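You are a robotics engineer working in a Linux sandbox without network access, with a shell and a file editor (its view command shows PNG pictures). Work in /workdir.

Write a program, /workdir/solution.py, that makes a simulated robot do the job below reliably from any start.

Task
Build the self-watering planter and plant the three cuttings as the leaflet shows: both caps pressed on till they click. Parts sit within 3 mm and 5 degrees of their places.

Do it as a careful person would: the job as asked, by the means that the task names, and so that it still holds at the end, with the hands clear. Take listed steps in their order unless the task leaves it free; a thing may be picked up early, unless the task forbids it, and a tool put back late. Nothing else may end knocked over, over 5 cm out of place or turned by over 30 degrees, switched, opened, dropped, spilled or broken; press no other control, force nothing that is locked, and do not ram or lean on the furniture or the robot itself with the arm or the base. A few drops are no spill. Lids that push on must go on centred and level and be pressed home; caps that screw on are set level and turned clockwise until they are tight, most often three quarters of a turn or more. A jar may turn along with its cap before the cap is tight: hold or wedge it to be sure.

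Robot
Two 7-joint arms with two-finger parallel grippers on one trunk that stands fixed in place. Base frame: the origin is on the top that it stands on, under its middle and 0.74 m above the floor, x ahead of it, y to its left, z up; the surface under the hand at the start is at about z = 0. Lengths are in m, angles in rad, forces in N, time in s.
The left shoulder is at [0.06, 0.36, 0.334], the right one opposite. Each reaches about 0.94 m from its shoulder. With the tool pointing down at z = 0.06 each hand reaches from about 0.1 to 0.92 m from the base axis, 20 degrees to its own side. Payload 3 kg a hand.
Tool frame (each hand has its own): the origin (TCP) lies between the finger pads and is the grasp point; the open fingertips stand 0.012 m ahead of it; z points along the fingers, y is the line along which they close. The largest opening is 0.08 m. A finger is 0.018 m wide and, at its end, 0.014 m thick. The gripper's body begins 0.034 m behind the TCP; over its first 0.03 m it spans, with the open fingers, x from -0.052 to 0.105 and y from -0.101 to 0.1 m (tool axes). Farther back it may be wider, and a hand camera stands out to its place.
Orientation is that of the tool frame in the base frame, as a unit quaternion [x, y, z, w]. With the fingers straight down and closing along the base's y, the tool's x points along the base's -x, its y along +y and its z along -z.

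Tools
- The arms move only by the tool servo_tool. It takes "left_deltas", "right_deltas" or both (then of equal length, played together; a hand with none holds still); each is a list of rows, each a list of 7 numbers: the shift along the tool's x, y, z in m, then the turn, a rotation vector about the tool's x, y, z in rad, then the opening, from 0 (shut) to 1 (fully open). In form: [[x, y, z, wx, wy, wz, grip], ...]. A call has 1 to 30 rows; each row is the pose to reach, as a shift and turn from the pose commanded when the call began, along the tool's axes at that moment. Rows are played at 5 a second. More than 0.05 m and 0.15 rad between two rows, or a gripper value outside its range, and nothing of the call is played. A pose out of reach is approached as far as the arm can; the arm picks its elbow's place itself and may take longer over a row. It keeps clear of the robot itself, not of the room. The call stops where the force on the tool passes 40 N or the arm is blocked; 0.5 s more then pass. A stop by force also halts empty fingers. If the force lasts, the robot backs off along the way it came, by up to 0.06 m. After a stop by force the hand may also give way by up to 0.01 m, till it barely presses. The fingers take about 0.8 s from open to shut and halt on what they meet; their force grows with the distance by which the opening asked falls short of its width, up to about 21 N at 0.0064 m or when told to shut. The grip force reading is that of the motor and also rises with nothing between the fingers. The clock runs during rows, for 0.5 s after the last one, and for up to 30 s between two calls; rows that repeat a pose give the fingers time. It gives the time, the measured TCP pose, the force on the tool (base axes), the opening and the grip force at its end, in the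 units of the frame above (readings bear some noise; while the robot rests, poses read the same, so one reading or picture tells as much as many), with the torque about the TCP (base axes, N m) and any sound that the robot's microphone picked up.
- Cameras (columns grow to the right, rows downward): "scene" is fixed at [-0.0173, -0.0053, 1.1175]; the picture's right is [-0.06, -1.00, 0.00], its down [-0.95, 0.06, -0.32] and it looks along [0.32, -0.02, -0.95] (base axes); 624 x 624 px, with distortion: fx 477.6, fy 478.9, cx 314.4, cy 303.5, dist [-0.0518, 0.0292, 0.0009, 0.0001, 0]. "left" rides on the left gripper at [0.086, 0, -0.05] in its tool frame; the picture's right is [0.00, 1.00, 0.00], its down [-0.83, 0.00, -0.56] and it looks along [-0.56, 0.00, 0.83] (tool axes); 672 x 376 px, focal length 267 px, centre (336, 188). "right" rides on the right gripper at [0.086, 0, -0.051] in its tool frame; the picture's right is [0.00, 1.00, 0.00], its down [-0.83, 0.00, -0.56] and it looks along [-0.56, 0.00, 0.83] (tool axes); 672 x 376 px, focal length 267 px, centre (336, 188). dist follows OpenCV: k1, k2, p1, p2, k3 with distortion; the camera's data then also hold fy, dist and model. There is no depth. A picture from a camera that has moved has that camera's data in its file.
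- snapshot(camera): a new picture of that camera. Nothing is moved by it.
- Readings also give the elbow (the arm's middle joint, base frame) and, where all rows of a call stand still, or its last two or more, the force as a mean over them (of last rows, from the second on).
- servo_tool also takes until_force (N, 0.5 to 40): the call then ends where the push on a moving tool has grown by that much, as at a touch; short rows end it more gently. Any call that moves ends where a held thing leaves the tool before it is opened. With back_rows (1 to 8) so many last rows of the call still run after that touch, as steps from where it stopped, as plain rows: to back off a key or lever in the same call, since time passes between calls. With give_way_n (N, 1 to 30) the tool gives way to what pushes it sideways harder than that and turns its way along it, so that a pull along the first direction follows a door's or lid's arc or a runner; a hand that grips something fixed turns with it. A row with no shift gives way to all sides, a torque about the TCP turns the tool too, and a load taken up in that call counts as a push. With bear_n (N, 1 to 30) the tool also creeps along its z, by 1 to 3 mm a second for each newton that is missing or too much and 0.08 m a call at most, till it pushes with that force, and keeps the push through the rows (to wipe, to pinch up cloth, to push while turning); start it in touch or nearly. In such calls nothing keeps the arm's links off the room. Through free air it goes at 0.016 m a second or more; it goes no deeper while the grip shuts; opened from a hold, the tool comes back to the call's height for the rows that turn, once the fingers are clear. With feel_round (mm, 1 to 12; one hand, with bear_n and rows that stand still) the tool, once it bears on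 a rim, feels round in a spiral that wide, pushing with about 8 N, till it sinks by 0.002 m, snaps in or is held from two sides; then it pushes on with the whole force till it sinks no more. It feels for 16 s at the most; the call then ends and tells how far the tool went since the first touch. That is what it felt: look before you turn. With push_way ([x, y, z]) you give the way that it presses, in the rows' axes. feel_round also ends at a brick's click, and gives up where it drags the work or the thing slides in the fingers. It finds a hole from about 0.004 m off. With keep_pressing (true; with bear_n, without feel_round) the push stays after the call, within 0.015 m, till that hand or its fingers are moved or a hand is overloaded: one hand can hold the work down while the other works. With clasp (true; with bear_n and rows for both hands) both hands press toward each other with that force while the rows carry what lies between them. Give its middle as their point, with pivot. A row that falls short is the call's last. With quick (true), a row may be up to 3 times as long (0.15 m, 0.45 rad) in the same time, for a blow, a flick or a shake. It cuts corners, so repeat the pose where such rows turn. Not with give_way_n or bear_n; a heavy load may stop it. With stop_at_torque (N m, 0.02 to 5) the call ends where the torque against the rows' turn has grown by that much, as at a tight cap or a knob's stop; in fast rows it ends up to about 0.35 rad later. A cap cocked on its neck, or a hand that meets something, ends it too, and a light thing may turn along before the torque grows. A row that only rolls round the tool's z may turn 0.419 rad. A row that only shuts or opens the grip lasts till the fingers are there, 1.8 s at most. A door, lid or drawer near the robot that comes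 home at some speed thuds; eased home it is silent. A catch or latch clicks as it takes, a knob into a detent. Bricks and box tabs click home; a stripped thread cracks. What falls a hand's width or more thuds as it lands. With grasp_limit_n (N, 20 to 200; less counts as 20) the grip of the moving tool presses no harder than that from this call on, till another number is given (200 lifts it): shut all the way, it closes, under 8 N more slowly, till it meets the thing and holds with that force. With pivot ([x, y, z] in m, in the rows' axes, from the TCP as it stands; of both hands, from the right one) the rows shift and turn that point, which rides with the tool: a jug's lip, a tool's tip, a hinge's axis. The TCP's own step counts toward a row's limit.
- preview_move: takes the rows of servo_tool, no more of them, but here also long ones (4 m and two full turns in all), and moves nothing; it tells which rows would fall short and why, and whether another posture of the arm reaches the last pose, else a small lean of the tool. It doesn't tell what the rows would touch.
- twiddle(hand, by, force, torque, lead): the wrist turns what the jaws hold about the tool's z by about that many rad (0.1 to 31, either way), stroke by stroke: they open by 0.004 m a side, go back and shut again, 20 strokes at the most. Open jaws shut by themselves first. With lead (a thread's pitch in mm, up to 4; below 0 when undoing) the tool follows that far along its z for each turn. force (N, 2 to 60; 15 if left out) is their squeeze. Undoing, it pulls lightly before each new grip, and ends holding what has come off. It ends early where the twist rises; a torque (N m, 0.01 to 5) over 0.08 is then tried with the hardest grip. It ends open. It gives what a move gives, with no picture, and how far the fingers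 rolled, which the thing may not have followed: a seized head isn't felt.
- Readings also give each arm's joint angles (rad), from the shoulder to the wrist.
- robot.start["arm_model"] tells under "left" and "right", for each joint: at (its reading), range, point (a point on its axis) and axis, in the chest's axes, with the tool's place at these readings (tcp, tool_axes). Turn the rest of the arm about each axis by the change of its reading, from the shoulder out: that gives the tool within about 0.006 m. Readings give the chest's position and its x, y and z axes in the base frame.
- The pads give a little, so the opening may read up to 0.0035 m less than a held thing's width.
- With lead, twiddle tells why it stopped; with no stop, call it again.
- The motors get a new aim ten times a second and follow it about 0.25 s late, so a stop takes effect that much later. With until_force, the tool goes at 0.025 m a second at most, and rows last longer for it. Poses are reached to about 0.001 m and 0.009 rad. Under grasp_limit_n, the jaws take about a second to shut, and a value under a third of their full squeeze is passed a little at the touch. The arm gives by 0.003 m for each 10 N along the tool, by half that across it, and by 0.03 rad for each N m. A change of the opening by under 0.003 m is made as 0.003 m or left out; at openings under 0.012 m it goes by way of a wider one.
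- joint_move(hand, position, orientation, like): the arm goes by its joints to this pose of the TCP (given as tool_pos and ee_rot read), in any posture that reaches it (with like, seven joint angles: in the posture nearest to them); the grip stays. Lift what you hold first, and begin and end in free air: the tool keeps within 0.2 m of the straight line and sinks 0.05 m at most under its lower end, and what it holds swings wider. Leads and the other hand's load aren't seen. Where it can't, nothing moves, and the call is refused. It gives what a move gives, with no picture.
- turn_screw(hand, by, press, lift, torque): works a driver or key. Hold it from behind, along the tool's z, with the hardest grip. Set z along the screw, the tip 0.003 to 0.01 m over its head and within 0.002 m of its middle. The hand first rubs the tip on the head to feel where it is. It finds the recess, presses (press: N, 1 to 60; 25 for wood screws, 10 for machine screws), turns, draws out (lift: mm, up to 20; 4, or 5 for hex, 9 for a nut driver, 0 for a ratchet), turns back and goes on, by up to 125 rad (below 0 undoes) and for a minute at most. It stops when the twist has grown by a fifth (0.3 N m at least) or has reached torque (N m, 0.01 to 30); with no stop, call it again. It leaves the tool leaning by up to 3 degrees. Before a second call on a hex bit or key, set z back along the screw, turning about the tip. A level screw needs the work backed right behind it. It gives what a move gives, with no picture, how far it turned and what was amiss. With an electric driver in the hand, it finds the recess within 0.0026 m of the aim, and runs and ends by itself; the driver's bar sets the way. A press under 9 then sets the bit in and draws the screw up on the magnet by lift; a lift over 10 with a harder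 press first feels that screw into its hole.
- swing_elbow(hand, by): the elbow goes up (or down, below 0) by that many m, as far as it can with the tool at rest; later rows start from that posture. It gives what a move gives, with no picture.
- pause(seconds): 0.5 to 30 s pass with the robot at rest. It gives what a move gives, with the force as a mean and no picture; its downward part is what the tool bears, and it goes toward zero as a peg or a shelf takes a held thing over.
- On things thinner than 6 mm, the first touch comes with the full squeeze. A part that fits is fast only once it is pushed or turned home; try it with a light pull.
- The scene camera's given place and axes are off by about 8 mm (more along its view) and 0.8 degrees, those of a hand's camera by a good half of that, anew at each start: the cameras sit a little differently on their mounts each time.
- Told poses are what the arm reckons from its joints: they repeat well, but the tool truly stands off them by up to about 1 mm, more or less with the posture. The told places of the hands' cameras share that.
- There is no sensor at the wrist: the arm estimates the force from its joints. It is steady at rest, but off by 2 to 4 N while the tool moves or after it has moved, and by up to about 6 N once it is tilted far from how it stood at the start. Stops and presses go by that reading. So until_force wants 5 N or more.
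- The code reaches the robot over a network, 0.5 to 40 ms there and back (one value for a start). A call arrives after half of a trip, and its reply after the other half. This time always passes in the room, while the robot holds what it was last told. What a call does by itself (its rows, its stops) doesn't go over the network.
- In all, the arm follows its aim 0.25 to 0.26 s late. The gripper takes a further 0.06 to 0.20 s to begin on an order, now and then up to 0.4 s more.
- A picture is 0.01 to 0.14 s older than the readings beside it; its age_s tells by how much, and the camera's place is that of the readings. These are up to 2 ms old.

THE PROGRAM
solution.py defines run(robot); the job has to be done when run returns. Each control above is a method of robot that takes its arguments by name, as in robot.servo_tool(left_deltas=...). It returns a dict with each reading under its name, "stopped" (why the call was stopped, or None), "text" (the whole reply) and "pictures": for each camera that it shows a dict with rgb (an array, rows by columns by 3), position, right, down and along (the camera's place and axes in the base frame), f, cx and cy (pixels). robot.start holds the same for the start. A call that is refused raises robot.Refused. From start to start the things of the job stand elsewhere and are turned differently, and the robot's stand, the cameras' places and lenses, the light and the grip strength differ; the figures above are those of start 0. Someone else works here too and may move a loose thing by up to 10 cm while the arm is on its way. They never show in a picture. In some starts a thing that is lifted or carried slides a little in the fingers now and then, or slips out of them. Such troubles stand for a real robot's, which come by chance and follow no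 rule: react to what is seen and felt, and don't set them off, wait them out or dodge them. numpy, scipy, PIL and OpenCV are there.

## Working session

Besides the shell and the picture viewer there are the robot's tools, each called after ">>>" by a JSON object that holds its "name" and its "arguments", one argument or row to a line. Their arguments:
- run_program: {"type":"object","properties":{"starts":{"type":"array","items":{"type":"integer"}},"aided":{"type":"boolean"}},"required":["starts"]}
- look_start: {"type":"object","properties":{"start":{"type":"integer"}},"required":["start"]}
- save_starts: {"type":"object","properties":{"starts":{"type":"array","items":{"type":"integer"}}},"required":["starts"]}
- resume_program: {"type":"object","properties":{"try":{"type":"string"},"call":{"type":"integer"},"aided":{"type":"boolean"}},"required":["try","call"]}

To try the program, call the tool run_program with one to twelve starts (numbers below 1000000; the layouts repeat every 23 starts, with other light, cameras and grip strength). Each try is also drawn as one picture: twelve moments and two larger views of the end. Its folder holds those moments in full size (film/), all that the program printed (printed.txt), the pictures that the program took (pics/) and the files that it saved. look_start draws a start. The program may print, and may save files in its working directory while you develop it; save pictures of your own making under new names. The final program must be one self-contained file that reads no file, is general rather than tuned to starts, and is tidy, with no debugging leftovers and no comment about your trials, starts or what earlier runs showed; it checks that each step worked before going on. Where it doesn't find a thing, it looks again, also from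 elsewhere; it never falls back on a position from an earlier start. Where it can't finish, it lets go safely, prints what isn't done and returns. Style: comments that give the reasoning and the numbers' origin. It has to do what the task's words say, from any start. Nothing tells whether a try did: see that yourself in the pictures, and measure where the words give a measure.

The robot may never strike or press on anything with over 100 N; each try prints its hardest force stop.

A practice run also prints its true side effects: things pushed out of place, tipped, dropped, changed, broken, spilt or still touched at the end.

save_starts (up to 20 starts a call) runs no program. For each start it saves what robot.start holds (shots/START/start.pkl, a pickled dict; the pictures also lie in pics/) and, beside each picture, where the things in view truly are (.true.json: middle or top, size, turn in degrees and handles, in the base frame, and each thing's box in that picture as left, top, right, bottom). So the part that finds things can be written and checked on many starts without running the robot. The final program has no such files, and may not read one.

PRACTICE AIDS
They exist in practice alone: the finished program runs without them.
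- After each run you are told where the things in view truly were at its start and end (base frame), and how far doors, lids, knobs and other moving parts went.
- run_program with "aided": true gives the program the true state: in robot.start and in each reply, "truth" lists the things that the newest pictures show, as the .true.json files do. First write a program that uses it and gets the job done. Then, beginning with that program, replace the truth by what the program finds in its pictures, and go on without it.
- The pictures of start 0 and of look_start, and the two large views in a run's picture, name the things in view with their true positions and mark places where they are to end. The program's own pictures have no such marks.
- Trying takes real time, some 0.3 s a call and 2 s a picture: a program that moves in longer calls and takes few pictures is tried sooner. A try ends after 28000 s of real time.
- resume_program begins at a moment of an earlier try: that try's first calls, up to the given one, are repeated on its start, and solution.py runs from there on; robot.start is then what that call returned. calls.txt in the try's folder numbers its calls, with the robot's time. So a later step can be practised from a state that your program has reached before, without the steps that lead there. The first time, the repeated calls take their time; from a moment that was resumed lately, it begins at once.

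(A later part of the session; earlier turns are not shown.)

```bash
cd /workdir && cmp solution.py bak/solution_clean_051.py && echo same && wc solution.py && ls
```

```text
same
  2608  17745 140664 solution.py
bak
build
build_drop
dev
pics
py
runs
shots
solution.py
src
start0
tab.py
```

>>> {"name": "run_program", "arguments": {
  "starts": [271,272,273,274,275,276]
}}

```text
start 271: the program ran to its end; ended at 1429 s after 899 calls; force stops 0; side effects: none; picture: runs/052_start271/film.png
truly, at the start (base frame, m): planter deck middle [0.493, 0.285, 0.018], turned 177.0 degrees; wick middle [0.534, -0.333, 0.018], turned 56.0 degrees; inner pot middle [0.404, 0.132, 0.02], turned 87.0 degrees; pothos cutting middle [0.114, -0.144, 0.06], turned -138.0 degrees; wick middle [0.154, -0.504, 0.018], turned -170.0 degrees; inner pot middle [0.455, 0.029, 0.02], turned 50.0 degrees; pothos cutting middle [0.321, -0.346, 0.065], turned -5.0 degrees; wick middle [0.19, -0.259, 0.018], turned 75.0 degrees; inner pot middle [0.443, -0.088, 0.02], turned 55.0 degrees; pothos cutting middle [0.534, -0.405, 0.06], turned 139.0 degrees; gauge tube middle [0.33, -0.52, 0.048], turned -32.0 degrees; gauge float middle [0.235, -0.39, 0.058], turned -90.0 degrees; cane arch middle [0.415, -0.282, 0.092], turned -90.0 degrees; cane arch middle [0.415, -0.407, 0.092], turned -90.0 degrees; filler cap middle [0.16, 0.434, 0.01], turned 169.0 degrees; gauge cap middle [0.337, 0.401, 0.015], turned -161.0 degrees
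truly, at the end (base frame, m): planter deck middle [0.294, -0.001, 0.071], turned -90.0 degrees; inner pot middle [0.286, -0.067, 0.06], turned 0.0 degrees; pothos cutting middle [0.285, 0.112, 0.104], turned -89.0 degrees; inner pot middle [0.286, 0.113, 0.06], turned 14.0 degrees; pothos cutting middle [0.285, 0.021, 0.104], turned -90.0 degrees; inner pot middle [0.287, 0.023, 0.06], turned -179.0 degrees; pothos cutting middle [0.286, -0.068, 0.104], turned -90.0 degrees; gauge tube middle [0.267, -0.141, 0.056], turned -59.0 degrees; gauge float middle [0.267, -0.142, 0.065], turned 90.0 degrees; cane arch middle [0.34, 0.104, 0.152], turned -90.0 degrees; cane arch middle [0.34, -0.036, 0.152], turned 90.0 degrees; filler cap middle [0.323, -0.141, 0.077], turned -52.0 degrees; gauge cap middle [0.267, -0.141, 0.114], turned 97.0 degrees
Trouble: something is not where it was.
The planter is built and planted.

start 272: the program ran to its end; ended at 1501 s after 949 calls; force stops 0; side effects: none; picture: runs/052_start272/film.png
truly, at the start (base frame, m): planter deck middle [0.523, 0.326, 0.018], turned -179.0 degrees; wick middle [0.384, -0.504, 0.018], turned 26.0 degrees; inner pot middle [0.169, 0.073, 0.02], turned -121.0 degrees; pothos cutting middle [0.467, -0.055, 0.06], turned -6.0 degrees; wick middle [0.186, -0.468, 0.018], turned 157.0 degrees; inner pot middle [0.429, -0.134, 0.02], turned 47.0 degrees; pothos cutting middle [0.499, -0.354, 0.06], turned -105.0 degrees; wick middle [0.189, -0.009, 0.018], turned -52.0 degrees; inner pot middle [0.441, 0.123, 0.02], turned -118.0 degrees; pothos cutting middle [0.159, -0.224, 0.06], turned -31.0 degrees; gauge float middle [0.24, -0.382, 0.058], turned -91.0 degrees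; cane arch middle [0.421, -0.277, 0.092], turned -91.0 degrees; cane arch middle [0.42, -0.402, 0.092], turned -91.0 degrees; filler cap middle [0.068, 0.142, 0.01], turned -124.0 degrees; gauge cap middle [0.265, 0.42, 0.015], turned 165.0 degrees; leaflet middle [0.65, -0.068, 0.133], turned -88.0 degrees
truly, at the end (base frame, m): planter deck middle [0.294, -0.001, 0.071], turned -90.0 degrees; inner pot middle [0.286, 0.114, 0.06], turned 123.0 degrees; pothos cutting middle [0.284, 0.112, 0.104], turned -90.0 degrees; inner pot middle [0.286, -0.067, 0.06], turned 122.0 degrees; pothos cutting middle [0.285, -0.068, 0.104], turned -90.0 degrees; inner pot middle [0.286, 0.024, 0.06], turned -13.0 degrees; pothos cutting middle [0.286, 0.022, 0.104], turned -90.0 degrees; gauge tube middle [0.267, -0.141, 0.056], turned -42.0 degrees; gauge float middle [0.266, -0.141, 0.065], turned -155.0 degrees; cane arch middle [0.34, 0.104, 0.152], turned -90.0 degrees; cane arch middle [0.34, -0.036, 0.152], turned -90.0 degrees; filler cap middle [0.322, -0.141, 0.077], turned -86.0 degrees; gauge cap middle [0.267, -0.141, 0.114], turned 56.0 degrees
The planter is built and planted.

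start 273: the program ran to its end; ended at 1252 s after 824 calls; force stops 0; side effects: none; picture: runs/052_start273/film.png
truly, at the start (base frame, m): planter deck middle [0.343, 0.468, 0.018], turned 2.0 degrees; wick middle [0.127, 0.135, 0.018], turned 107.0 degrees; inner pot middle [0.415, 0.275, 0.02], turned 0.0 degrees; pothos cutting middle [0.499, 0.094, 0.06], turned 101.0 degrees; wick middle [0.161, -0.021, 0.018], turned -29.0 degrees; inner pot middle [0.132, 0.206, 0.02], turned 81.0 degrees; pothos cutting middle [0.526, -0.134, 0.06], turned 114.0 degrees; wick middle [0.145, 0.055, 0.018], turned 56.0 degrees; inner pot middle [0.413, 0.118, 0.02], turned 57.0 degrees; pothos cutting middle [0.3, -0.341, 0.06], turned 29.0 degrees; gauge tube middle [0.056, -0.159, 0.048], turned 121.0 degrees; gauge float middle [0.235, -0.19, 0.058], turned -90.0 degrees; cane arch middle [0.415, -0.082, 0.092], turned -90.0 degrees; cane arch middle [0.415, -0.207, 0.092], turned -90.0 degrees; filler cap middle [0.327, 0.582, 0.01], turned 28.0 degrees; gauge cap middle [0.21, 0.59, 0.015], turned -133.0 degrees
truly, at the end (base frame, m): planter deck middle [0.295, 0.2, 0.071], turned -90.0 degrees; wick middle [0.287, 0.315, 0.026], turned 116.0 degrees; inner pot middle [0.287, 0.315, 0.06], turned -27.0 degrees; pothos cutting middle [0.499, 0.094, 0.06], turned 101.0 degrees; wick middle [0.287, 0.135, 0.026], turned -58.0 degrees; inner pot middle [0.286, 0.225, 0.06], turned 100.0 degrees; pothos cutting middle [0.526, -0.134, 0.06], turned 114.0 degrees; wick middle [0.286, 0.225, 0.026], turned 151.0 degrees; inner pot middle [0.288, 0.135, 0.06], turned -34.0 degrees; pothos cutting middle [0.3, -0.341, 0.06], turned 29.0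 degrees; gauge tube middle [0.268, 0.06, 0.056], turned 94.0 degrees; gauge float middle [0.269, 0.06, 0.065], turned -25.0 degrees; cane arch middle [0.415, -0.082, 0.092], turned -90.0 degrees; cane arch middle [0.415, -0.207, 0.092], turned -90.0 degrees; filler cap middle [0.323, 0.06, 0.077], turned -41.0 degrees; gauge cap middle [0.767, -0.356, 0.015], turned -47.0 degrees
Trouble: a part slipped out of the right hand.
Trouble: the gauge cap is not to be found.
Not done: gauge cap, cane arch, cane arch, cutting, cutting, cutting.

start 274: the program ran to its end; ended at 1311 s after 853 calls; force stops 0; side effects: none; picture: runs/052_start274/film.png
truly, at the start (base frame, m): planter deck middle [0.398, 0.198, 0.018], turned 2.0 degrees; wick middle [0.507, -0.342, 0.018], turned 92.0 degrees; inner pot middle [0.486, 0.045, 0.02], turned 18.0 degrees; pothos cutting middle [0.126, -0.068, 0.06], turned 63.0 degrees; wick middle [0.122, -0.162, 0.018], turned 164.0 degrees; inner pot middle [0.436, -0.063, 0.02], turned -170.0 degrees; pothos cutting middle [0.393, -0.234, 0.06], turned -88.0 degrees; inner pot middle [0.467, -0.235, 0.02], turned -91.0 degrees; pothos cutting middle [0.213, -0.552, 0.06], turned 99.0 degrees; gauge tube middle [0.092, -0.21, 0.048], turned -108.0 degrees; gauge float middle [0.249, -0.487, 0.058], turned -87.0 degrees; cane arch middle [0.423, -0.37, 0.092], turned -87.0 degrees; cane arch middle [0.43, -0.495, 0.092], turned -87.0 degrees; filler cap middle [0.113, 0.196, 0.01], turned 134.0 degrees; gauge cap middle [0.28, 0.391, 0.015], turned 112.0 degrees; parts board middle [0.342, -0.437, 0.015], turned -87.0 degrees
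truly, at the end (base frame, m): planter deck middle [0.295, -0.101, 0.071], turned -90.0 degrees; inner pot middle [0.288, -0.075, 0.06], turned -25.0 degrees; pothos cutting middle [0.287, 0.012, 0.104], turned -90.0 degrees; wick middle [0.288, -0.165, 0.026], turned 114.0 degrees; inner pot middle [0.288, 0.014, 0.06], turned 56.0 degrees; pothos cutting middle [0.287, -0.077, 0.104], turned -90.0 degrees; wick middle [0.288, -0.075, 0.026], turned -11.0 degrees; inner pot middle [0.288, -0.166, 0.06], turned -82.0 degrees; pothos cutting middle [0.286, -0.167, 0.104], turned -90.0 degrees; gauge tube middle [0.267, -0.241, 0.056], turned -15.0 degrees; gauge float middle [0.267, -0.241, 0.065], turned 18.0 degrees; cane arch middle [0.342, 0.004, 0.152], turned -90.0 degrees; cane arch middle [0.341, -0.136, 0.152], turned -90.0 degrees; filler cap middle [0.323, -0.241, 0.077], turned 165.0 degrees; gauge cap middle [0.267, -0.241, 0.114], turned -35.0 degrees
Trouble: a part slipped out of the left hand.
Trouble: something is not where it was.
The planter is built and planted.

start 275: the program ran to its end; ended at 1408 s after 902 calls; force stops 0; side effects: none; picture: runs/052_start275/film.png
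truly, at the start (base frame, m): planter deck middle [0.368, 0.509, 0.018], turned -1.0 degrees; wick middle [0.412, 0.086, 0.018], turned -64.0 degrees; inner pot middle [0.46, 0.357, 0.02], turned 175.0 degrees; pothos cutting middle [0.594, -0.087, 0.06], turned -25.0 degrees; wick middle [0.331, -0.011, 0.006], turned 10.0 degrees; inner pot middle [0.447, 0.269, 0.02], turned -39.0 degrees; pothos cutting middle [0.198, -0.271, 0.06], turned -78.0 degrees; wick middle [0.33, -0.07, 0.023], turned 140.0 degrees; inner pot middle [0.464, 0.172, 0.02], turned 59.0 degrees; pothos cutting middle [0.147, -0.007, 0.06], turned 125.0 degrees; gauge tube middle [0.069, -0.111, 0.048], turned -108.0 degrees; gauge float middle [0.237, -0.21, 0.058], turned -90.0 degrees; cane arch middle [0.417, -0.103, 0.092], turned -90.0 degrees; cane arch middle [0.417, -0.228, 0.092], turned -90.0 degrees; filler cap middle [0.377, 0.681, 0.01], turned 25.0 degrees; gauge cap middle [0.318, 0.724, 0.015], turned 105.0 degrees
truly, at the end (base frame, m): planter deck middle [0.296, 0.199, 0.071], turned -90.0 degrees; inner pot middle [0.288, 0.135, 0.06], turned 121.0 degrees; pothos cutting middle [0.287, 0.223, 0.104], turned -90.0 degrees; inner pot middle [0.287, 0.314, 0.06], turned 8.0 degrees; pothos cutting middle [0.287, 0.133, 0.104], turned -89.0 degrees; inner pot middle [0.288, 0.224, 0.06], turned 162.0 degrees; pothos cutting middle [0.288, 0.313, 0.104], turned -91.0 degrees; gauge tube middle [0.268, 0.059, 0.056], turned -88.0 degrees; gauge float middle [0.267, 0.058, 0.065], turned -91.0 degrees; cane arch middle [0.342, 0.304, 0.152], turned 90.0 degrees; cane arch middle [0.342, 0.164, 0.152], turned -90.0 degrees; filler cap middle [0.324, 0.059, 0.078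], turned -106.0 degrees; gauge cap middle [0.268, 0.059, 0.114], turned 64.0 degrees
Trouble: a part slipped out of the right hand.
The planter is built and planted.

start 276: the program ran to its end; ended at 1312 s after 843 calls; force stops 0; side effects: none; picture: runs/052_start276/film.png
truly, at the start (base frame, m): planter deck middle [0.385, 0.39, 0.018], turned 0.0 degrees; wick middle [0.535, -0.271, 0.018], turned -102.0 degrees; inner pot middle [0.413, 0.265, 0.02], turned 162.0 degrees; pothos cutting middle [0.297, -0.449, 0.06], turned -25.0 degrees; wick middle [0.136, 0.099, 0.018], turned 10.0 degrees; inner pot middle [0.461, 0.163, 0.02], turned -11.0 degrees; pothos cutting middle [0.11, -0.223, 0.06], turned 83.0 degrees; wick middle [0.504, -0.218, 0.018], turned -107.0 degrees; inner pot middle [0.426, -0.023, 0.02], turned 39.0 degrees; pothos cutting middle [0.581, -0.32, 0.06], turned -90.0 degrees; gauge tube middle [0.5, -0.167, 0.048], turned 111.0 degrees; gauge float middle [0.235, -0.29, 0.058], turned -90.0 degrees; cane arch middle [0.415, -0.182, 0.092], turned -90.0 degrees; cane arch middle [0.415, -0.307, 0.092], turned -90.0 degrees; filler cap middle [0.102, 0.176, 0.01], turned -109.0 degrees; gauge cap middle [0.396, 0.52, 0.015], turned 97.0 degrees
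truly, at the end (base frame, m): planter deck middle [0.294, 0.099, 0.071], turned -90.0 degrees; inner pot middle [0.288, 0.213, 0.06], turned 85.0 degrees; pothos cutting middle [0.284, 0.032, 0.104], turned -90.0 degrees; inner pot middle [0.286, 0.123, 0.06], turned -146.0 degrees; pothos cutting middle [0.287, 0.211, 0.104], turned -89.0 degrees; inner pot middle [0.286, 0.033, 0.06], turned 112.0 degrees; pothos cutting middle [0.287, 0.121, 0.104], turned -90.0 degrees; gauge tube middle [0.265, -0.042, 0.056], turned -32.0 degrees; gauge float middle [0.264, -0.042, 0.065], turned -118.0 degrees; cane arch middle [0.341, 0.203, 0.152], turned -90.0 degrees; cane arch middle [0.34, 0.063, 0.152], turned -91.0 degrees; filler cap middle [0.321, -0.042, 0.077], turned -70.0 degrees; gauge cap middle [0.265, -0.042, 0.115], turned 14.0 degrees
The planter is built and planted.
```

```bash
cd /workdir && ls runs/052_start273 && tail -60 runs/052_start273/calls.txt | cut -c1-220 && ls runs/052_start273/pics | tail -30
```

```text
calls.txt
film
film.png
pics
printed.txt
solution.py
764 1171.8 s joint_move
765 1173.7 s joint_move
766 1175.5 s joint_move
767 1177.3 s joint_move
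768 1178.5 s servo_tool
769 1178.5 s snapshot
770 1180.5 s joint_move
771 1181.8 s joint_move
772 1182.9 s servo_tool
773 1182.9 s snapshot
774 1185.1 s joint_move
775 1186.7 s joint_move
776 1187.8 s servo_tool
777 1187.8 s snapshot
778 1190.2 s joint_move
779 1192.1 s joint_move
780 1193.2 s servo_tool
781 1193.3 s snapshot
782 1196.3 s joint_move
783 1198.2 s joint_move
784 1200.0 s joint_move
785 1201.9 s joint_move
786 1203.0 s servo_tool
787 1203.0 s snapshot
788 1205.8 s joint_move
789 1206.9 s servo_tool
790 1206.9 s snapshot
791 1209.2 s joint_move
792 1210.9 s joint_move
793 1212.6 s joint_move
794 1214.4 s joint_move
795 1215.5 s servo_tool
796 1215.5 s snapshot
797 1217.1 s joint_move
798 1218.5 s joint_move
799 1219.8 s joint_move
800 1220.9 s servo_tool
801 1221.0 s snapshot
802 1223.6 s joint_move
803 1224.8 s servo_tool
804 1224.8 s snapshot
805 1226.7 s joint_move
806 1228.3 s joint_move
807 1229.9 s joint_move
808 1231.0 s servo_tool
809 1231.0 s snapshot
810 1233.1 s joint_move
811 1234.2 s servo_tool
812 1234.3 s snapshot
813 1237.4 s joint_move
814 1239.3 s servo_tool
815 1239.3 s snapshot
816 1241.3 s joint_move
817 1242.9 s joint_move
818 1244.0 s servo_tool
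819 1244.0 s snapshot
820 1247.2 s joint_move
821 1248.9 s joint_move
822 1250.6 s joint_move
823 1252.3 s joint_move
813_right.json
813_right.png
820_right.json
820_right.png
827_right.json
827_right.png
831_right.json
831_right.png
835_right.json
835_right.png
839_right.json
839_right.png
845_left.json
845_left.png
848_left.json
848_left.png
854_left.json
854_left.png
859_left.json
859_left.png
862_left.json
862_left.png
868_left.json
868_left.png
871_left.json
871_left.png
874_left.json
874_left.png
878_left.json
878_left.png
```

View /workdir/runs/052_start273/film.png

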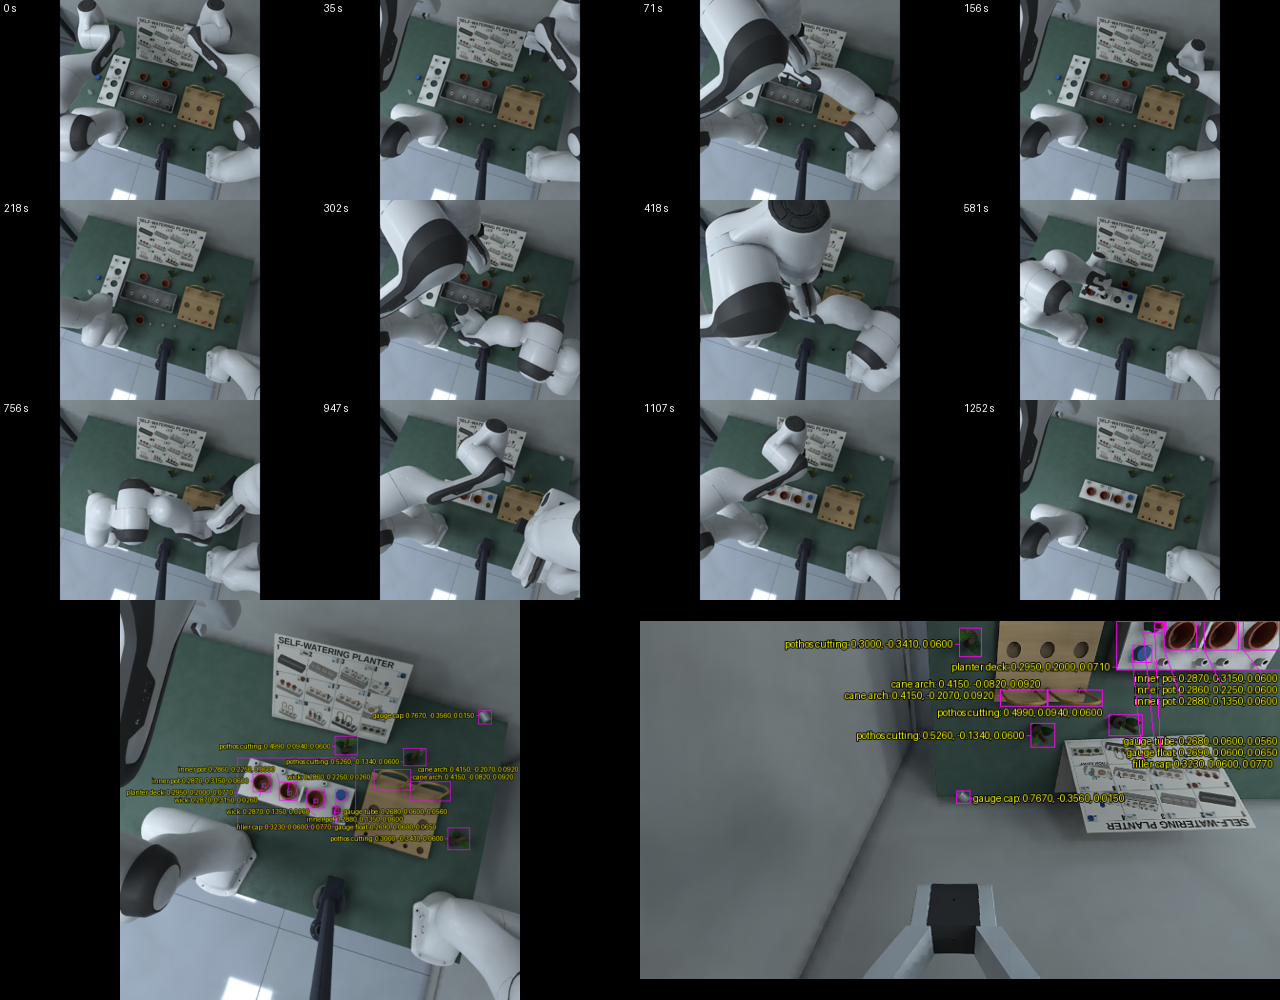

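```bash
cd /workdir && wc -l src/*.py && cat src/a_head.py && cat src/d_plan.py
```

```text
   140 src/a_head.py
   275 src/b_shapes.py
   228 src/c_arm.py
   652 src/d_plan.py
   298 src/e_view.py
   251 src/f_find.py
   265 src/g_crew.py
   554 src/h_job.py
  2663 total
"""Builds the self-watering planter of the leaflet with two arms and their hand cameras.

The hands first photograph the whole table, calibrate their cameras on the trough and find
every part. Then the parts go in one by one, in the leaflet's order. Each is measured again from
close by, gripped, measured in the fingers, fed into its place with a force stop, and looked at
once it is released. A part that lies on its side, or that cannot be taken the way it has to go
in, is first stood on a free spot of the table.

Lengths are in m and angles in rad, except where a number is multiplied by MM or DEG. A pose is a
4 x 4 matrix. The parts' measures were taken from pictures of the parts.
"""
import re
from contextlib import suppress
from functools import cached_property, lru_cache

import cv2
import numpy as np
from scipy.ndimage import gaussian_filter1d, map_coordinates
from scipy.spatial import ConvexHull, cKDTree
from scipy.spatial.distance import cdist
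from scipy.spatial.transform import Rotation

MM = 0.001
DEG = np.pi / 180
UP = np.array([0.0, 0.0, 1.0])


class Trouble(Exception):
    """A step did not go as planned. The caller looks again and tries anew."""


class NoWay(Trouble):
    """An arm finds no free way to where it should go. It has not moved."""


class Blocked(Trouble):
    """An arm has met something, or cannot go on."""


class DeadEnd(Trouble):
    """Trying anew would not help."""


class Slip(Trouble):
    """The held thing has left this arm's fingers."""

    def __init__(self, arm):
        super().__init__(f"a part slipped out of the {arm.side} hand")
        self.arm = arm


# ----------------------------------------------------------------------------- poses

def pose_of(position=(0, 0, 0), rotation=None):
    pose = np.eye(4)
    pose[:3, 3] = position
    if rotation is not None:
        pose[:3, :3] = rotation
    return pose


def trued(pose):
    """The pose with its axes made exactly square."""
    return pose_of(pose[:3, 3], Rotation.from_matrix(pose[:3, :3]).as_matrix())


def turn(x=0.0, y=0.0, z=0.0):
    """The pose that turns by this rotation vector."""
    return pose_of(rotation=cv2.Rodrigues(np.array([x, y, z], float))[0])


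def turns_about(axis, angles):
    """The poses that turn by these angles about x (0), y (1) or z (2)."""
    poses = np.tile(np.eye(4), (len(angles), 1, 1))
    i, j = (axis + 1) % 3, (axis + 2) % 3
    poses[:, i, i] = poses[:, j, j] = np.cos(angles)
    poses[:, j, i], poses[:, i, j] = np.sin(angles), -np.sin(angles)
    return poses


def moved(pose, by):
    """The pose (or poses) shifted along the base axes."""
    pose = pose.copy()
    pose[..., :3, 3] += by
    return pose


def placed(pose, points):
    return np.asarray(points) @ pose[:3, :3].T + pose[:3, 3]


def inverse(pose):
    back = np.zeros_like(pose)
    back[..., :3, :3] = pose[..., :3, :3].swapaxes(-1, -2)
    back[..., :3, 3:] = -back[..., :3, :3] @ pose[..., :3, 3:]
    back[..., 3, 3] = 1
    return back


def rotation_vector(rotation):
    return Rotation.from_matrix(rotation).as_rotvec()


def unit(vector):
    vector = np.asarray(vector, float)
    return vector / np.maximum(np.linalg.norm(vector, axis=-1, keepdims=True), 1e-12)


def yaw_of(pose):
    return np.arctan2(pose[1, 0], pose[0, 0])


def tilt_of(pose):
    return np.arccos(np.clip(pose[2, 2], -1, 1))


def wrapped(angle):
    return (angle + np.pi) % (2 * np.pi) - np.pi


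def levelled(pose):
    """The upright pose on the table under this one."""
    return pose_of(pose[:3, 3] * [1, 1, 0]) @ turn(z=yaw_of(pose))


def gap_between(a, b):
    """How far apart two poses are, and by what angle."""
    return np.linalg.norm(a[:3, 3] - b[:3, 3]), np.linalg.norm(rotation_vector(a[:3, :3].T @ b[:3, :3]))


def between(a, b, share):
    """The pose that lies this share of the way from a to b."""
    twist = rotation_vector(a[:3, :3].T @ b[:3, :3])
    return moved(a @ turn(*(twist * share)), (b[:3, 3] - a[:3, 3]) * share)


def tool_pose(position, yaw=0.0, pitch=0.0):
    """Fingers down, the camera toward -x; then pitched about the line along which the fingers
    close (above 0 the camera rises over the TCP), and turned about the vertical."""
    return pose_of(position) @ turn(z=yaw) @ turn(y=pitch + np.pi)


# ----------------------------------------------------------------------------- planning

# The least gap to other things for each box of the hand. The fingers work close to things by
# nature and are placed most exactly, so what they have to spare counts two or three times.
HAND_GAPS = np.array([1, 1, 2, 2, 4, 4, 4, 4, 4]) * MM
HAND_WEIGHTS = np.array([3, 3, 2, 2, 1, 1, 1, 1, 1])
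AMPLE_SPARE = 0.03      # what the hand has to spare is counted up to this
LINK_GAP = 0.01
SELF_GAP = 0.022        # the controller falls short of poses where the robot is nearer to itself
# What should be left to spare beyond that, for each kind of gap (see Planner.spare).
LIKED_SPARE = np.array([12, 30, 20, 20]) * MM
# How far each joint stays from the ends of its range. Near those of the wrist the controller
# swings the elbow far out, so they are given a wide berth.
LEAST_SLACK = np.array([0.1, 0.1, 0.1, 0.03, 0.2, 0.12, 0.2])
LIKED_SLACK = np.array([0.4, 0.4, 0.4, 0.2, 0.8, 0.4, 0.7])
UNFIT = 100             # added to the cost of a plan that breaks one of these limits
EASY = 3.0              # a plan that costs no more than this is not worth a detour
DOUBTFUL = 12.0         # one that costs more than this is likely to fail
HOVER = 0.015           # a part is first measured this far over all that is round its place
LATTICE_CORNER, LATTICE_STEP, LATTICE_SIZE = np.array([-110, -130, -190]) * MM, 0.002, (126, 131, 118)


def fixed_balls(arms):
    """Balls (x, y, z, radius) for the arms' feet and columns, the camera post and its bracket;
    and those from which SELF_GAP is to be kept. As preview_move tells, the controller stays
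    0.1 m from a foot's axis in front and 0.11 m at its sides, but pays no heed to the bracket,
    where 4 mm will do."""
    column = [*[[0, 0, z, 60] for z in (150, 185, 220, 260)],
              *[[x, y, 30, 60] for x in (-40, -100) for y in (-40, 40)]]
    feet = [[0, 0, 20, 78], [0, 0, 60, 72], [0, 0, 110, 66]], [[-12, 0, z, 92] for z in (20, 60, 110)]
    bracket = np.array([[0, 0, 10, 50], [0, 0, 60, 40], *[[x, 0, 110, 30] for x in (-80, -40, 0, 20, 45)]])
    post = np.array([[-0.15 * (z - 50), 0, z, 30] for z in range(150, 950, 40)])
    return [np.vstack([*(np.array(foot + column) * MM + [*arm.base, 0] for arm in arms),
                       (bracket - [0, 0, 0, less]) * MM, post * MM]) for foot, less in zip(feet, (0, 18))]


def box_distance(low, high, x, y, z):
    """How far points lie outside a box; below 0 inside."""
    beyond = [np.abs(v - (a + b) / 2) - (b - a) / 2 for v, a, b in zip((x, y, z), low, high)]
    return (np.sqrt(sum(np.maximum(v, 0) ** 2 for v in beyond))
            + np.minimum(np.maximum(np.maximum(beyond[0], beyond[1]), beyond[2]), 0))


def inside(area, points):
    """How far the points lie within an area (least and greatest x and y)."""
    return np.minimum(points[..., :2] - area[0], area[1] - points[..., :2]).min(-1)


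@lru_cache(maxsize=8)
def hand_lattice(opening_mm):
    """What the hand has to spare against a point, for a lattice of points in the tool frame."""
    axes = np.ix_(*(corner + LATTICE_STEP * np.arange(size)
                    for corner, size in zip(LATTICE_CORNER, LATTICE_SIZE)))
    spare = np.full(LATTICE_SIZE, AMPLE_SPARE, np.float32)
    for low, high, least, weight in zip(*hand_boxes(opening_mm * MM), HAND_GAPS, HAND_WEIGHTS):
        distance = box_distance(low, high, *axes)
        np.minimum(spare, weight * (distance - least), out=spare, casting="unsafe")
    return spare


def hand_to_table(poses, opening):
    """What the hand has to spare against the table, at each tool pose. The table's height is
    known best of all, so this counts three times."""
    lows, highs = hand_boxes(opening)
    heights = (poses[:, None, 2, 3] + poses[:, 2, :3] @ (lows + highs).T / 2
               - np.abs(poses[:, 2, :3]) @ (highs - lows).T / 2)
    return 3 * ((heights - HAND_GAPS) * HAND_WEIGHTS).min(1)


def hand_to_points(poses, opening, points):
    """What the hand has to spare against the points, at each tool pose."""
    lattice, spare = hand_lattice(round(opening / MM)), np.full(len(poses), AMPLE_SPARE)
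    to_cells = (pose_of(LATTICE_STEP / 2 - LATTICE_CORNER) @ inverse(poses) / LATTICE_STEP).astype(np.float32)
    hearts = poses[:, :3, 3] - 0.07 * poses[:, :3, 2]       # all of the hand lies within 0.15 m
    points = points[((points > hearts.min(0) - 0.15) & (points < hearts.max(0) + 0.15)).all(1)]
    for first in range(0, len(poses) if len(points) else 0, 16):
        batch = to_cells[first:first + 16]
        cells = (batch[:, :3, :3] @ points.T.astype(np.float32) + batch[:, :3, 3:]).astype(np.int32)
        spare[first:first + 16] = lattice.take(
            np.ravel_multi_index(cells.swapaxes(0, 1), LATTICE_SIZE, mode="clip")).min(1)
    return spare


def hand_to_balls(poses, opening, balls):
    """The gap between the hand and the nearest ball, at each tool pose."""
    local = (balls[..., :3] - poses[:, None, :3, 3]) @ poses[:, :3, :3]
    k, i = np.nonzero(np.linalg.norm(local + [0, 0, 0.07], axis=2) < 0.3)
    radii = np.broadcast_to(balls[..., 3], local.shape[:2])[k, i]
    gaps = np.full(len(poses), 0.07)
    for low, high in zip(*hand_boxes(opening)):
        np.minimum.at(gaps, k, box_distance(low, high, *local[k, i].T) - radii)
    return gaps


def strain(*shares, unfit=UNFIT):
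    """What it costs each plan to have only these shares of the room that it would like to spare."""
    shares = np.column_stack(shares)
    worst = shares.min(1)
    return 2 * ((1 - shares.clip(-3, 1)) ** 2).sum(1) + (worst < 0) * (unfit - 10 * worst)


def cheapest(plans):
    return min(filter(None, plans), key=lambda plan: plan.cost, default=None)


class Place:
    """Where a thing is or is to go: its pose, how far straight up it has to be lifted from there,
    and in how many ways it may be turned about the vertical (0: any)."""

    def __init__(self, pose, lift=PICK_LIFT, turns=1, spot=False):
        self.pose, self.lift, self.turns = pose, lift, turns
        self.spot = spot        # a free spot of the table, where it may not have room every way round

    def turned(self, shape, shares):
        """Its poses for these shares of a full turn."""
        shares = np.floor(shares * self.turns) / self.turns if self.turns else shares
        middle = placed(self.pose, shape.middle)
        return moved(turns_about(2, 2 * np.pi * shares) @ moved(self.pose, -middle), middle)

    def nearest(self, shape, pose):
        """Of its poses, the one that is turned least from this."""
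        poses = self.turned(shape, np.arange(1440) / 1440)
        return poses[np.sum(poses[:, :3, :3] * pose[:3, :3], (1, 2)).argmax()]


class Push(Place):
    """Where the gauge tube hangs upright just over the table and just behind a thing, to push that
    along by shift."""

    def __init__(self, thing, shift):
        self.thing, self.shift = thing, shift
        corners = placed(thing.pose, thing.shape.corners)
        behind = ((corners - thing.middle) @ unit(shift)).min() - TUBE.radius - 0.002
        foot = thing.middle * [1, 1, 0] + behind * unit(shift) + 0.004 * UP
        super().__init__(pose_of(foot), corners[:, 2].max() + HOVER, 0)


class Way:
    """A checked way for a hand: in along its fingers from a gate in free air, then straight down
    to the goal. gate_joints is the arm's posture at the gate."""

    def __init__(self, goal, lift, gate_joints=None, cost=0.0):
        self.goal, self.lift, self.gate_joints, self.cost = goal, lift, gate_joints, cost
        self.above = moved(goal, lift * UP)
        self.gate = self.above @ pose_of([0, 0, -0.05])

    def steps(self):
        """Poses along the way, from the goal outward."""
        rises = np.linspace(0, self.lift, int(self.lift / 0.035) + 2)
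        return [*(moved(self.goal, rise * UP) for rise in rises), (self.above + self.gate) / 2, self.gate]


class Transfer:
    """One hand's plan for taking a thing by a grip and putting it in a place, while the other arm
    waits in the posture aside. hold is the thing's pose in the tool frame."""

    def __init__(self, thing, grip, hold, arm, aside, pick, put, place, cost):
        self.thing, self.grip, self.hold, self.arm, self.aside = thing, grip, hold, arm, aside
        self.pick, self.put, self.place, self.cost = pick, put, place, cost


class Planner:
    """Knows what stands where, and finds grips and ways that touch nothing else."""

    def __init__(self, arms):
        self.arms = arms
        self.things = []
        self.fixed, self.guarded = fixed_balls(arms)
        self.random = np.random.default_rng(0)
        self.tried = []     # (arm, tool pose) that came to nothing since a part was last set down
        # Until the table's edges are seen, the arms stay about where they start.
        self.fence = np.array([[-0.45, -0.62], [0.73, 0.7]])
        self.table = np.array([[0, -0.4], [0.7, 0.4]])

    def other(self, arm):
        return self.arms[1 - self.arms.index(arm)]

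    def all(self, shape):
        return [thing for thing in self.things if thing.shape is shape]

    def rest(self, arm, work=()):
        """The posture in which an arm waits: its hand high over its foot, above all that the
        other does. Its shoulder stands out sideways, so where the work is near its foot, it faces
        the other arm's wrist there; only roughly, so that it need not move for each new part."""
        bearing = 0.0
        for point in sorted(work, key=lambda point: np.linalg.norm((point - arm.base)[:2]))[:1]:
            x, y, _ = point + 0.1 * unit(self.other(arm).base - point) - arm.base
            if np.linalg.norm((point - arm.base)[:2]) < 0.35:
                bearing = np.clip(0.35 * round(np.arctan2(y, x) / 0.35), -1.4, 1.4)
        return arm.posture(pose_of(arm.base) @ turn(z=bearing) @ tool_pose([0.3, 0, 0.72]))[0][0]

    def room(self, without=(), added=()):
        """A search tree of points on the things."""
        things = [thing for thing in self.things if thing not in without and not thing.held]
        points = np.vstack([[[0, 0, 9]], *(placed(thing.pose, thing.shape.skin) for thing in [*things, *added])])
        return cKDTree(points[points[:, 2] > 0.002], balanced_tree=False)

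    def spare(self, arm, joints, opening, room, aside):
        """For each posture, what there is to spare between hand and room, links and room, arm and
        the robot's fixed parts, arm and the robot's moving parts. The other arm is in the posture
        aside."""
        poses, balls = arm.link_balls(joints)
< truncated lines 354-546 >
...ut=gone, added=planter, enough=EASY - 1)
        if later and later.cost < EASY:
            return None
        now = self.transfer(thing, enough=1)
        if not now or now.cost > (later.cost - 0.5 if later else DOUBTFUL):
            return None
        return self.stopover(thing, place, thing.standing)

    def pushing_move(self, thing):
        """Close to an arm's foot there may be no room for a hand, yet enough for the gauge tube. The
        Transfer that takes the tube to a Push after which the thing can be gripped; or None. Round
        things slide off each other, so a push is no longer than 60 mm."""
        tube, moves = self.all(TUBE)[0], []
        if tube.fitted or tube is thing or not tube.standing:
            return None
        room = self.room([thing, tube])
        for shift in ring(0.06, [0, 0, 0], 12):
            push = Push(thing, shift)
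            lane = np.array([moved(thing.pose, share * shift) for share in (0.25, 0.5, 0.75, 1)])
            free = max(*self.load_costs(thing.shape, lane, room, True),
                       *self.load_costs(TUBE, push.pose[None], room, True)) < UNFIT
            onward = free and self.transfer(thing, start=Place(lane[-1]))
            move = onward and self.transfer(tube, push)
            if move:
                move.cost += onward.cost
                moves.append(move)
        return cheapest(moves)

    def dragging_move(self, thing):
        """A thing that has fallen where no hand gets round it may still be in reach of a fingertip. A
        poke on its back, and the shift by which that draws it out to where it can be gripped; or None."""
        if thing.standing and thing.bottom > 0.003:     # in a hole
            return None
        skin = placed(thing.pose, np.vstack([piece.skin for piece in thing.shape.body]))
        overhead = 0.2 * thing.middle + 0.8 * placed(thing.pose, thing.shape.sparse_skin[:4]) + 0.05 * UP
        tops, room, lanes = skin[cKDTree(skin).query(overhead)[1]], self.room([thing]), []
        for shift in ring(0.05, [0, 0, 0], 16):
            lane = skin + np.linspace(0, shift, 11)[:, None] + HOVER / 2 * UP
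            gaps = self.load_gaps(lane, room).clip(max=0.006)       # they should grow till they are ample
            free = np.diff(gaps).min() > -0.001 and gaps[-1] > 0.005 and inside(self.table, lane[-1]).min() > 0.02
            onward = free and self.transfer(thing, None, Place(moved(thing.pose, shift)), self.neighbours(thing))
            if onward:      # along itself a round thing slides, while across it rolls from under the fingers
                lanes.append((onward.cost - 4 * abs(unit(shift) @ thing.pose[:3, 2]), shift))
        for _, shift in sorted(lanes, key=lambda lane: lane[0])[:4]:
            poke = self.poke(thing, tops, [shift])
            if poke:
                return poke, shift
        return None

    def next_move(self, things, place):
        """The next Transfer toward getting one of the things into the place, or None."""
        best = None
        for thing in sorted(things, key=lambda thing: np.linalg.norm(thing.middle - place.pose[:3, 3])):
            best = cheapest([best, self.transfer(thing, place)])
            if best and best.cost < EASY / 2:
                break
        if best and best.cost < EASY:
            return best
        for thing in [best.thing] if best else things:
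            move = self.clearing_move(thing) or cheapest([best, self.first_move(thing, place)])
            if not move or move.cost > DOUBTFUL:
                move = cheapest([move, self.pushing_move(thing)])
            if move:
                return move
        return None


class RouteSearch:
    """Looks for a way through free air for an arm, from where it is to the goal posture."""

    def __init__(self, planner, arm, goal):
        self.planner, self.arm, self.goal, self.random = planner, arm, goal, planner.random
        self.room, self.aside = planner.room(), planner.other(arm).joints
        self.carried = np.array([[0, side * (arm.width / 2 + 0.007), 0.008] for side in (-1, 1)])    # the fingertips
        if arm.load:
            self.carried = np.vstack([self.carried, placed(arm.hold, arm.load.shape.sparse_skin)])
        self.end_spares, self.ends = self.spares(np.array([arm.joints, goal]))

    def spares(self, joints):
        """What each kind of gap has to spare in each posture, and where the TCP is. The robot knows
        itself far better than the room: there a quarter of the spare will do."""
        poses = self.arm.forward(joints)[0]
        points = self.carried @ poses[:, :3, :3].swapaxes(1, 2) + poses[:, None, :3, 3]
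        return np.c_[self.planner.spare(self.arm, joints, self.arm.width, self.room, self.aside) * [1, 1, 4, 4],
                     self.planner.load_gaps(points, self.room) - 0.004], poses[:, :3, 3]

    def is_free(self, a, b):
        """Whether the straight line of the joints between two postures is free. Near the way's ends
        it may have as little to spare as they have; further on, it needs 20 mm."""
        found, points = self.spares(np.linspace(a, b, int(np.abs(b - a).max() / 0.04) + 2))
        wanted = self.end_spares - 0.002 + (cdist(points, self.ends) - 0.04).clip(0)[..., None] * 0.15
        return (found >= wanted.min(1).clip(max=0.02)).all()

    def branch(self, joints, daring):
        """A posture in free sight of this one, or None. Its tool is drawn toward the height and the
        reach where the arm is at ease, and changed at random."""
        pose = self.arm.forward(joints)[0][0]
        outward = (pose[:3, 3] - self.arm.base) * [1, 1, 0]
        easing = unit(outward) * np.clip(np.linalg.norm(outward), 0.36, 0.6) - outward
        stray = self.random.normal(size=7) * daring
        rise = self.random.uniform(0.02, 0.2) * np.sign(0.5 - pose[2, 3])
        shift = rise * UP + self.random.uniform() * easing + 0.06 * stray[:3]
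        found, reached = self.arm.solve(moved(pose @ turn(*0.2 * stray[3:6]), shift),
                                        joints + np.eye(7)[2] * 0.2 * stray[6], rounds=15)
        usable = reached[0] and (self.arm.slack(found) > LEAST_SLACK / 2).all()
        return found[0] if usable and self.is_free(joints, found[0]) else None

    def first_path(self):
        """A tree of free lines grows from each end till the two see each other."""
        trees = [[[self.arm.joints]], [[self.goal]]]
        for attempt in range(600):
            grown, facing = trees[attempt % 2], trees[1 - attempt % 2]
            path = grown[self.random.integers(len(grown))]
            if attempt:
                path = [*path, self.branch(path[-1], min(attempt / 30, 1))]
                if path[-1] is None:
                    continue
                grown.append(path)
            for rest in [facing[0], *facing[1:][-3:]]:
                if self.is_free(path[-1], rest[-1]):
                    return (path + rest[::-1])[::1 - 2 * (attempt % 2)]
        return None

    def burden(self, path):
        """The tool's way along the path, counted the more the higher it is."""
        points = self.arm.forward(np.vstack([np.linspace(a, b, 8) for a, b in zip(path, path[1:])]))[0][:, :3, 3]
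        return np.linalg.norm(np.diff(points, axis=0), axis=1) @ (0.1 + points[1:, 2])

    def best(self):
        """The postures to go through, or None. A load is carried by as short and low a way as may
        be, for what falls from high up bounces far: the path's corners are cut at random."""
        path = self.first_path()
        for _ in range(60 if path and self.arm.load else 0):
            if len(path) < 3:
                break
            k = self.random.integers(1, len(path) - 1)
            before, corner, after = path[k - 1:k + 2]
            shortcut = before + self.random.uniform() * (after - before) + 0.1 * self.random.normal(size=7)
            for cut in ([before, after], [before, corner + self.random.uniform() * (shortcut - corner), after]):
                if (self.burden(cut) < self.burden([before, corner, after]) - 0.001
                        and (len(cut) < 3 or (self.arm.slack(cut[1]) > LEAST_SLACK / 2).all())
                        and all(map(self.is_free, cut, cut[1:]))):
                    path[k - 1:k + 2] = cut
                    break
        return path and path[1:]


class GripSearch:
    """Looks for the best way to take a thing by one of its grips from one place to another.

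    Among the things the window for a hand may be only a few degrees wide. So candidates are drawn
    at random, and the best are improved by small changes. A candidate is a row of numbers from 0
    to 1: four for the hold (see Grip.holds), and for each of the two places how the thing is
    turned there and how far the elbow swings out.
    """

    CHANGES = np.array([0.03, 0.015, 0.2, 0.2, 0.03, 0.1, 0.03, 0.1])   # how much each number changes
    BOUNDED = [2, 3, 5, 7]      # the others are angles, which wrap round

    def __init__(self, planner, thing, grip, ends, around):
        self.planner, self.thing, self.grip, self.ends, self.around = planner, thing, grip, ends, around
        self.middles = [placed(end.pose, thing.shape.middle) for end in ends]
        # The hand alone rules out most candidates, whichever arm it is on. Those that the table
        # only just forbids are mended. Some chance in the choice keeps the candidates varied.
        random = planner.random
        draws = random.uniform(size=(20000, 8))
        draws[:, 5::2] = 0.5 + (draws[:, 5::2] - 0.5) * (random.uniform(size=(len(draws), 1)) < 0.4)
        draws = draws[np.argsort(self.hand_costs(draws) + random.exponential(3, len(draws)))[:1000]]
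        costs = self.table_costs(draws)
        for _ in range(3):
            draws, costs = self.improved(draws, costs, self.table_costs, 4, 0.7)
        costs = self.hand_costs(draws, thorough=True)
        self.draws = draws[np.argsort(costs + random.exponential(1, len(draws)))[:240]]

    def improved(self, draws, costs, cost_of, tries, size):
        """Each candidate, or the best of so many random changes of it if that is better."""
        random, shape = self.planner.random, (len(draws), tries, len(self.CHANGES))
        changes = size * self.CHANGES * random.normal(size=shape) * (random.uniform(size=shape) < 0.6)
        changed = draws[:, None] + changes
        changed[..., self.BOUNDED] = changed[..., self.BOUNDED].clip(0, 1)
        found = cost_of(changed.reshape(-1, shape[2])).reshape(-1, tries)
        best = changed[np.arange(len(draws)), found.argmin(1)]
        return np.where((found.min(1) < costs)[:, None], best, draws), np.minimum(costs, found.min(1))

    def bred(self, cost_of, enough):
        """The best candidate after some generations, and its cost."""
        draws, costs = self.draws, cost_of(self.draws)
        for generation in range(12):
            keep = np.argsort(costs)[:max(12 - generation, 4)]
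            draws, costs = draws[keep], costs[keep]
            hopeless = costs[0] > UNFIT and costs[0] % UNFIT > 100 / (1 + generation)
            if (generation > 1 and costs[0] < enough) or (generation > 3 and hopeless):
                break
            draws, costs = self.improved(draws, costs, cost_of, 12, 0.85 ** generation)
        return draws[[costs.argmin()]], costs.min()

    def table_costs(self, draws):
        spares = [hand_to_table(poses, opening) for poses, opening in zip(self.goals(draws)[1], self.grip.openings)]
        return strain(np.min(spares, 0) / LIKED_SPARE[0])

    def hand_costs(self, draws, thorough=False):
        holds, goals, costs = self.goals(draws)
        for poses, opening in zip(goals, self.grip.openings):
            spares = [hand_to_table(poses, opening)]
            if thorough:
                spares += [hand_to_points(poses, opening, self.around.data), self.own_spare(holds),
                           hand_to_balls(poses, opening, self.planner.guarded) - SELF_GAP]
            costs += strain(np.min(spares, 0) / LIKED_SPARE[0], unfit=0)
        return costs

    def reach(self, arm):
        """How far the places are from where this arm works best."""
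        return sum(abs(np.linalg.norm(middle - arm.base) - 0.47) for middle in self.middles)

    def own_spare(self, holds):
        """What the hand has to spare against the thing itself, whose pose it knows best."""
        return 2 * hand_to_points(inverse(holds), self.grip.openings[0], self.thing.shape.skin)

    def goals(self, draws):
        """The holds, the tool's poses at the places, and what the holds cost."""
        holds, costs = self.grip.holds(*draws[:, :4].T)
        goals = [end.turned(self.thing.shape, draws[:, 4 + 2 * k]) @ inverse(holds)
                 for k, end in enumerate(self.ends)]
        # Upright fingers grip most surely, and a camera that hangs low judges distances badly.
        return holds, goals, costs + sum(0.35 * np.arccos(np.clip(-poses[:, 2, 2], -1, 1)) ** 2
                                         - 0.8 * poses[:, 2, 0].clip(max=0) for poses in goals)

    def judge(self, arm, aside, draws):
        holds, goals, costs = self.goals(draws)
        costs += strain(self.own_spare(holds) / LIKED_SPARE[0])
        ways = [Way(poses, end.lift) for poses, end in zip(goals, self.ends)]
        for k, (way, opening) in enumerate(zip(ways, self.grip.openings)):
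            swings = 2.4 * (draws[:, 5 + 2 * k] - 0.5)
            beyond = [moved(way.goal, self.ends[k].shift)] if isinstance(self.ends[k], Push) else []
            more, way.gate_joints = self.planner.path_costs(
                arm, beyond + way.steps(), swings, opening, self.around, aside)
            # The empty hand passes the thing itself on its way in or out.
            passing = [inverse(way.goal @ holds) @ moved(way.goal, rise * UP) for rise in (0.012, 0.024, 0.04)]
            spare = hand_to_points(np.vstack(passing), opening, self.thing.shape.skin).reshape(3, -1).min(0)
            costs = costs + more + strain(spare / 0.002)
            costs += self.planner.load_costs(self.thing.shape, way.gate @ holds, self.around)
            if self.ends[k].spot:
                costs += self.planner.load_costs(self.thing.shape, way.goal @ holds, self.around, True)
        return holds, ways, costs

    def best(self, arm, enough):
        """The cheapest Transfer by this arm, or None."""
        if max(np.linalg.norm(middle - arm.base) for middle in self.middles) > 0.95:
            return None
        aside = self.planner.rest(self.planner.other(arm), self.middles)
        draws, cost = self.bred(lambda rows: self.judge(arm, aside, rows)[2], enough)
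        if cost >= UNFIT:
            return None
        holds, ways, _ = self.judge(arm, aside, draws)
        ways = [Way(way.goal[0], way.lift, way.gate_joints[0]) for way in ways]
        return Transfer(self.thing, self.grip, holds[0], arm, aside, ways[0], ways[-1], self.ends[-1], cost)
```

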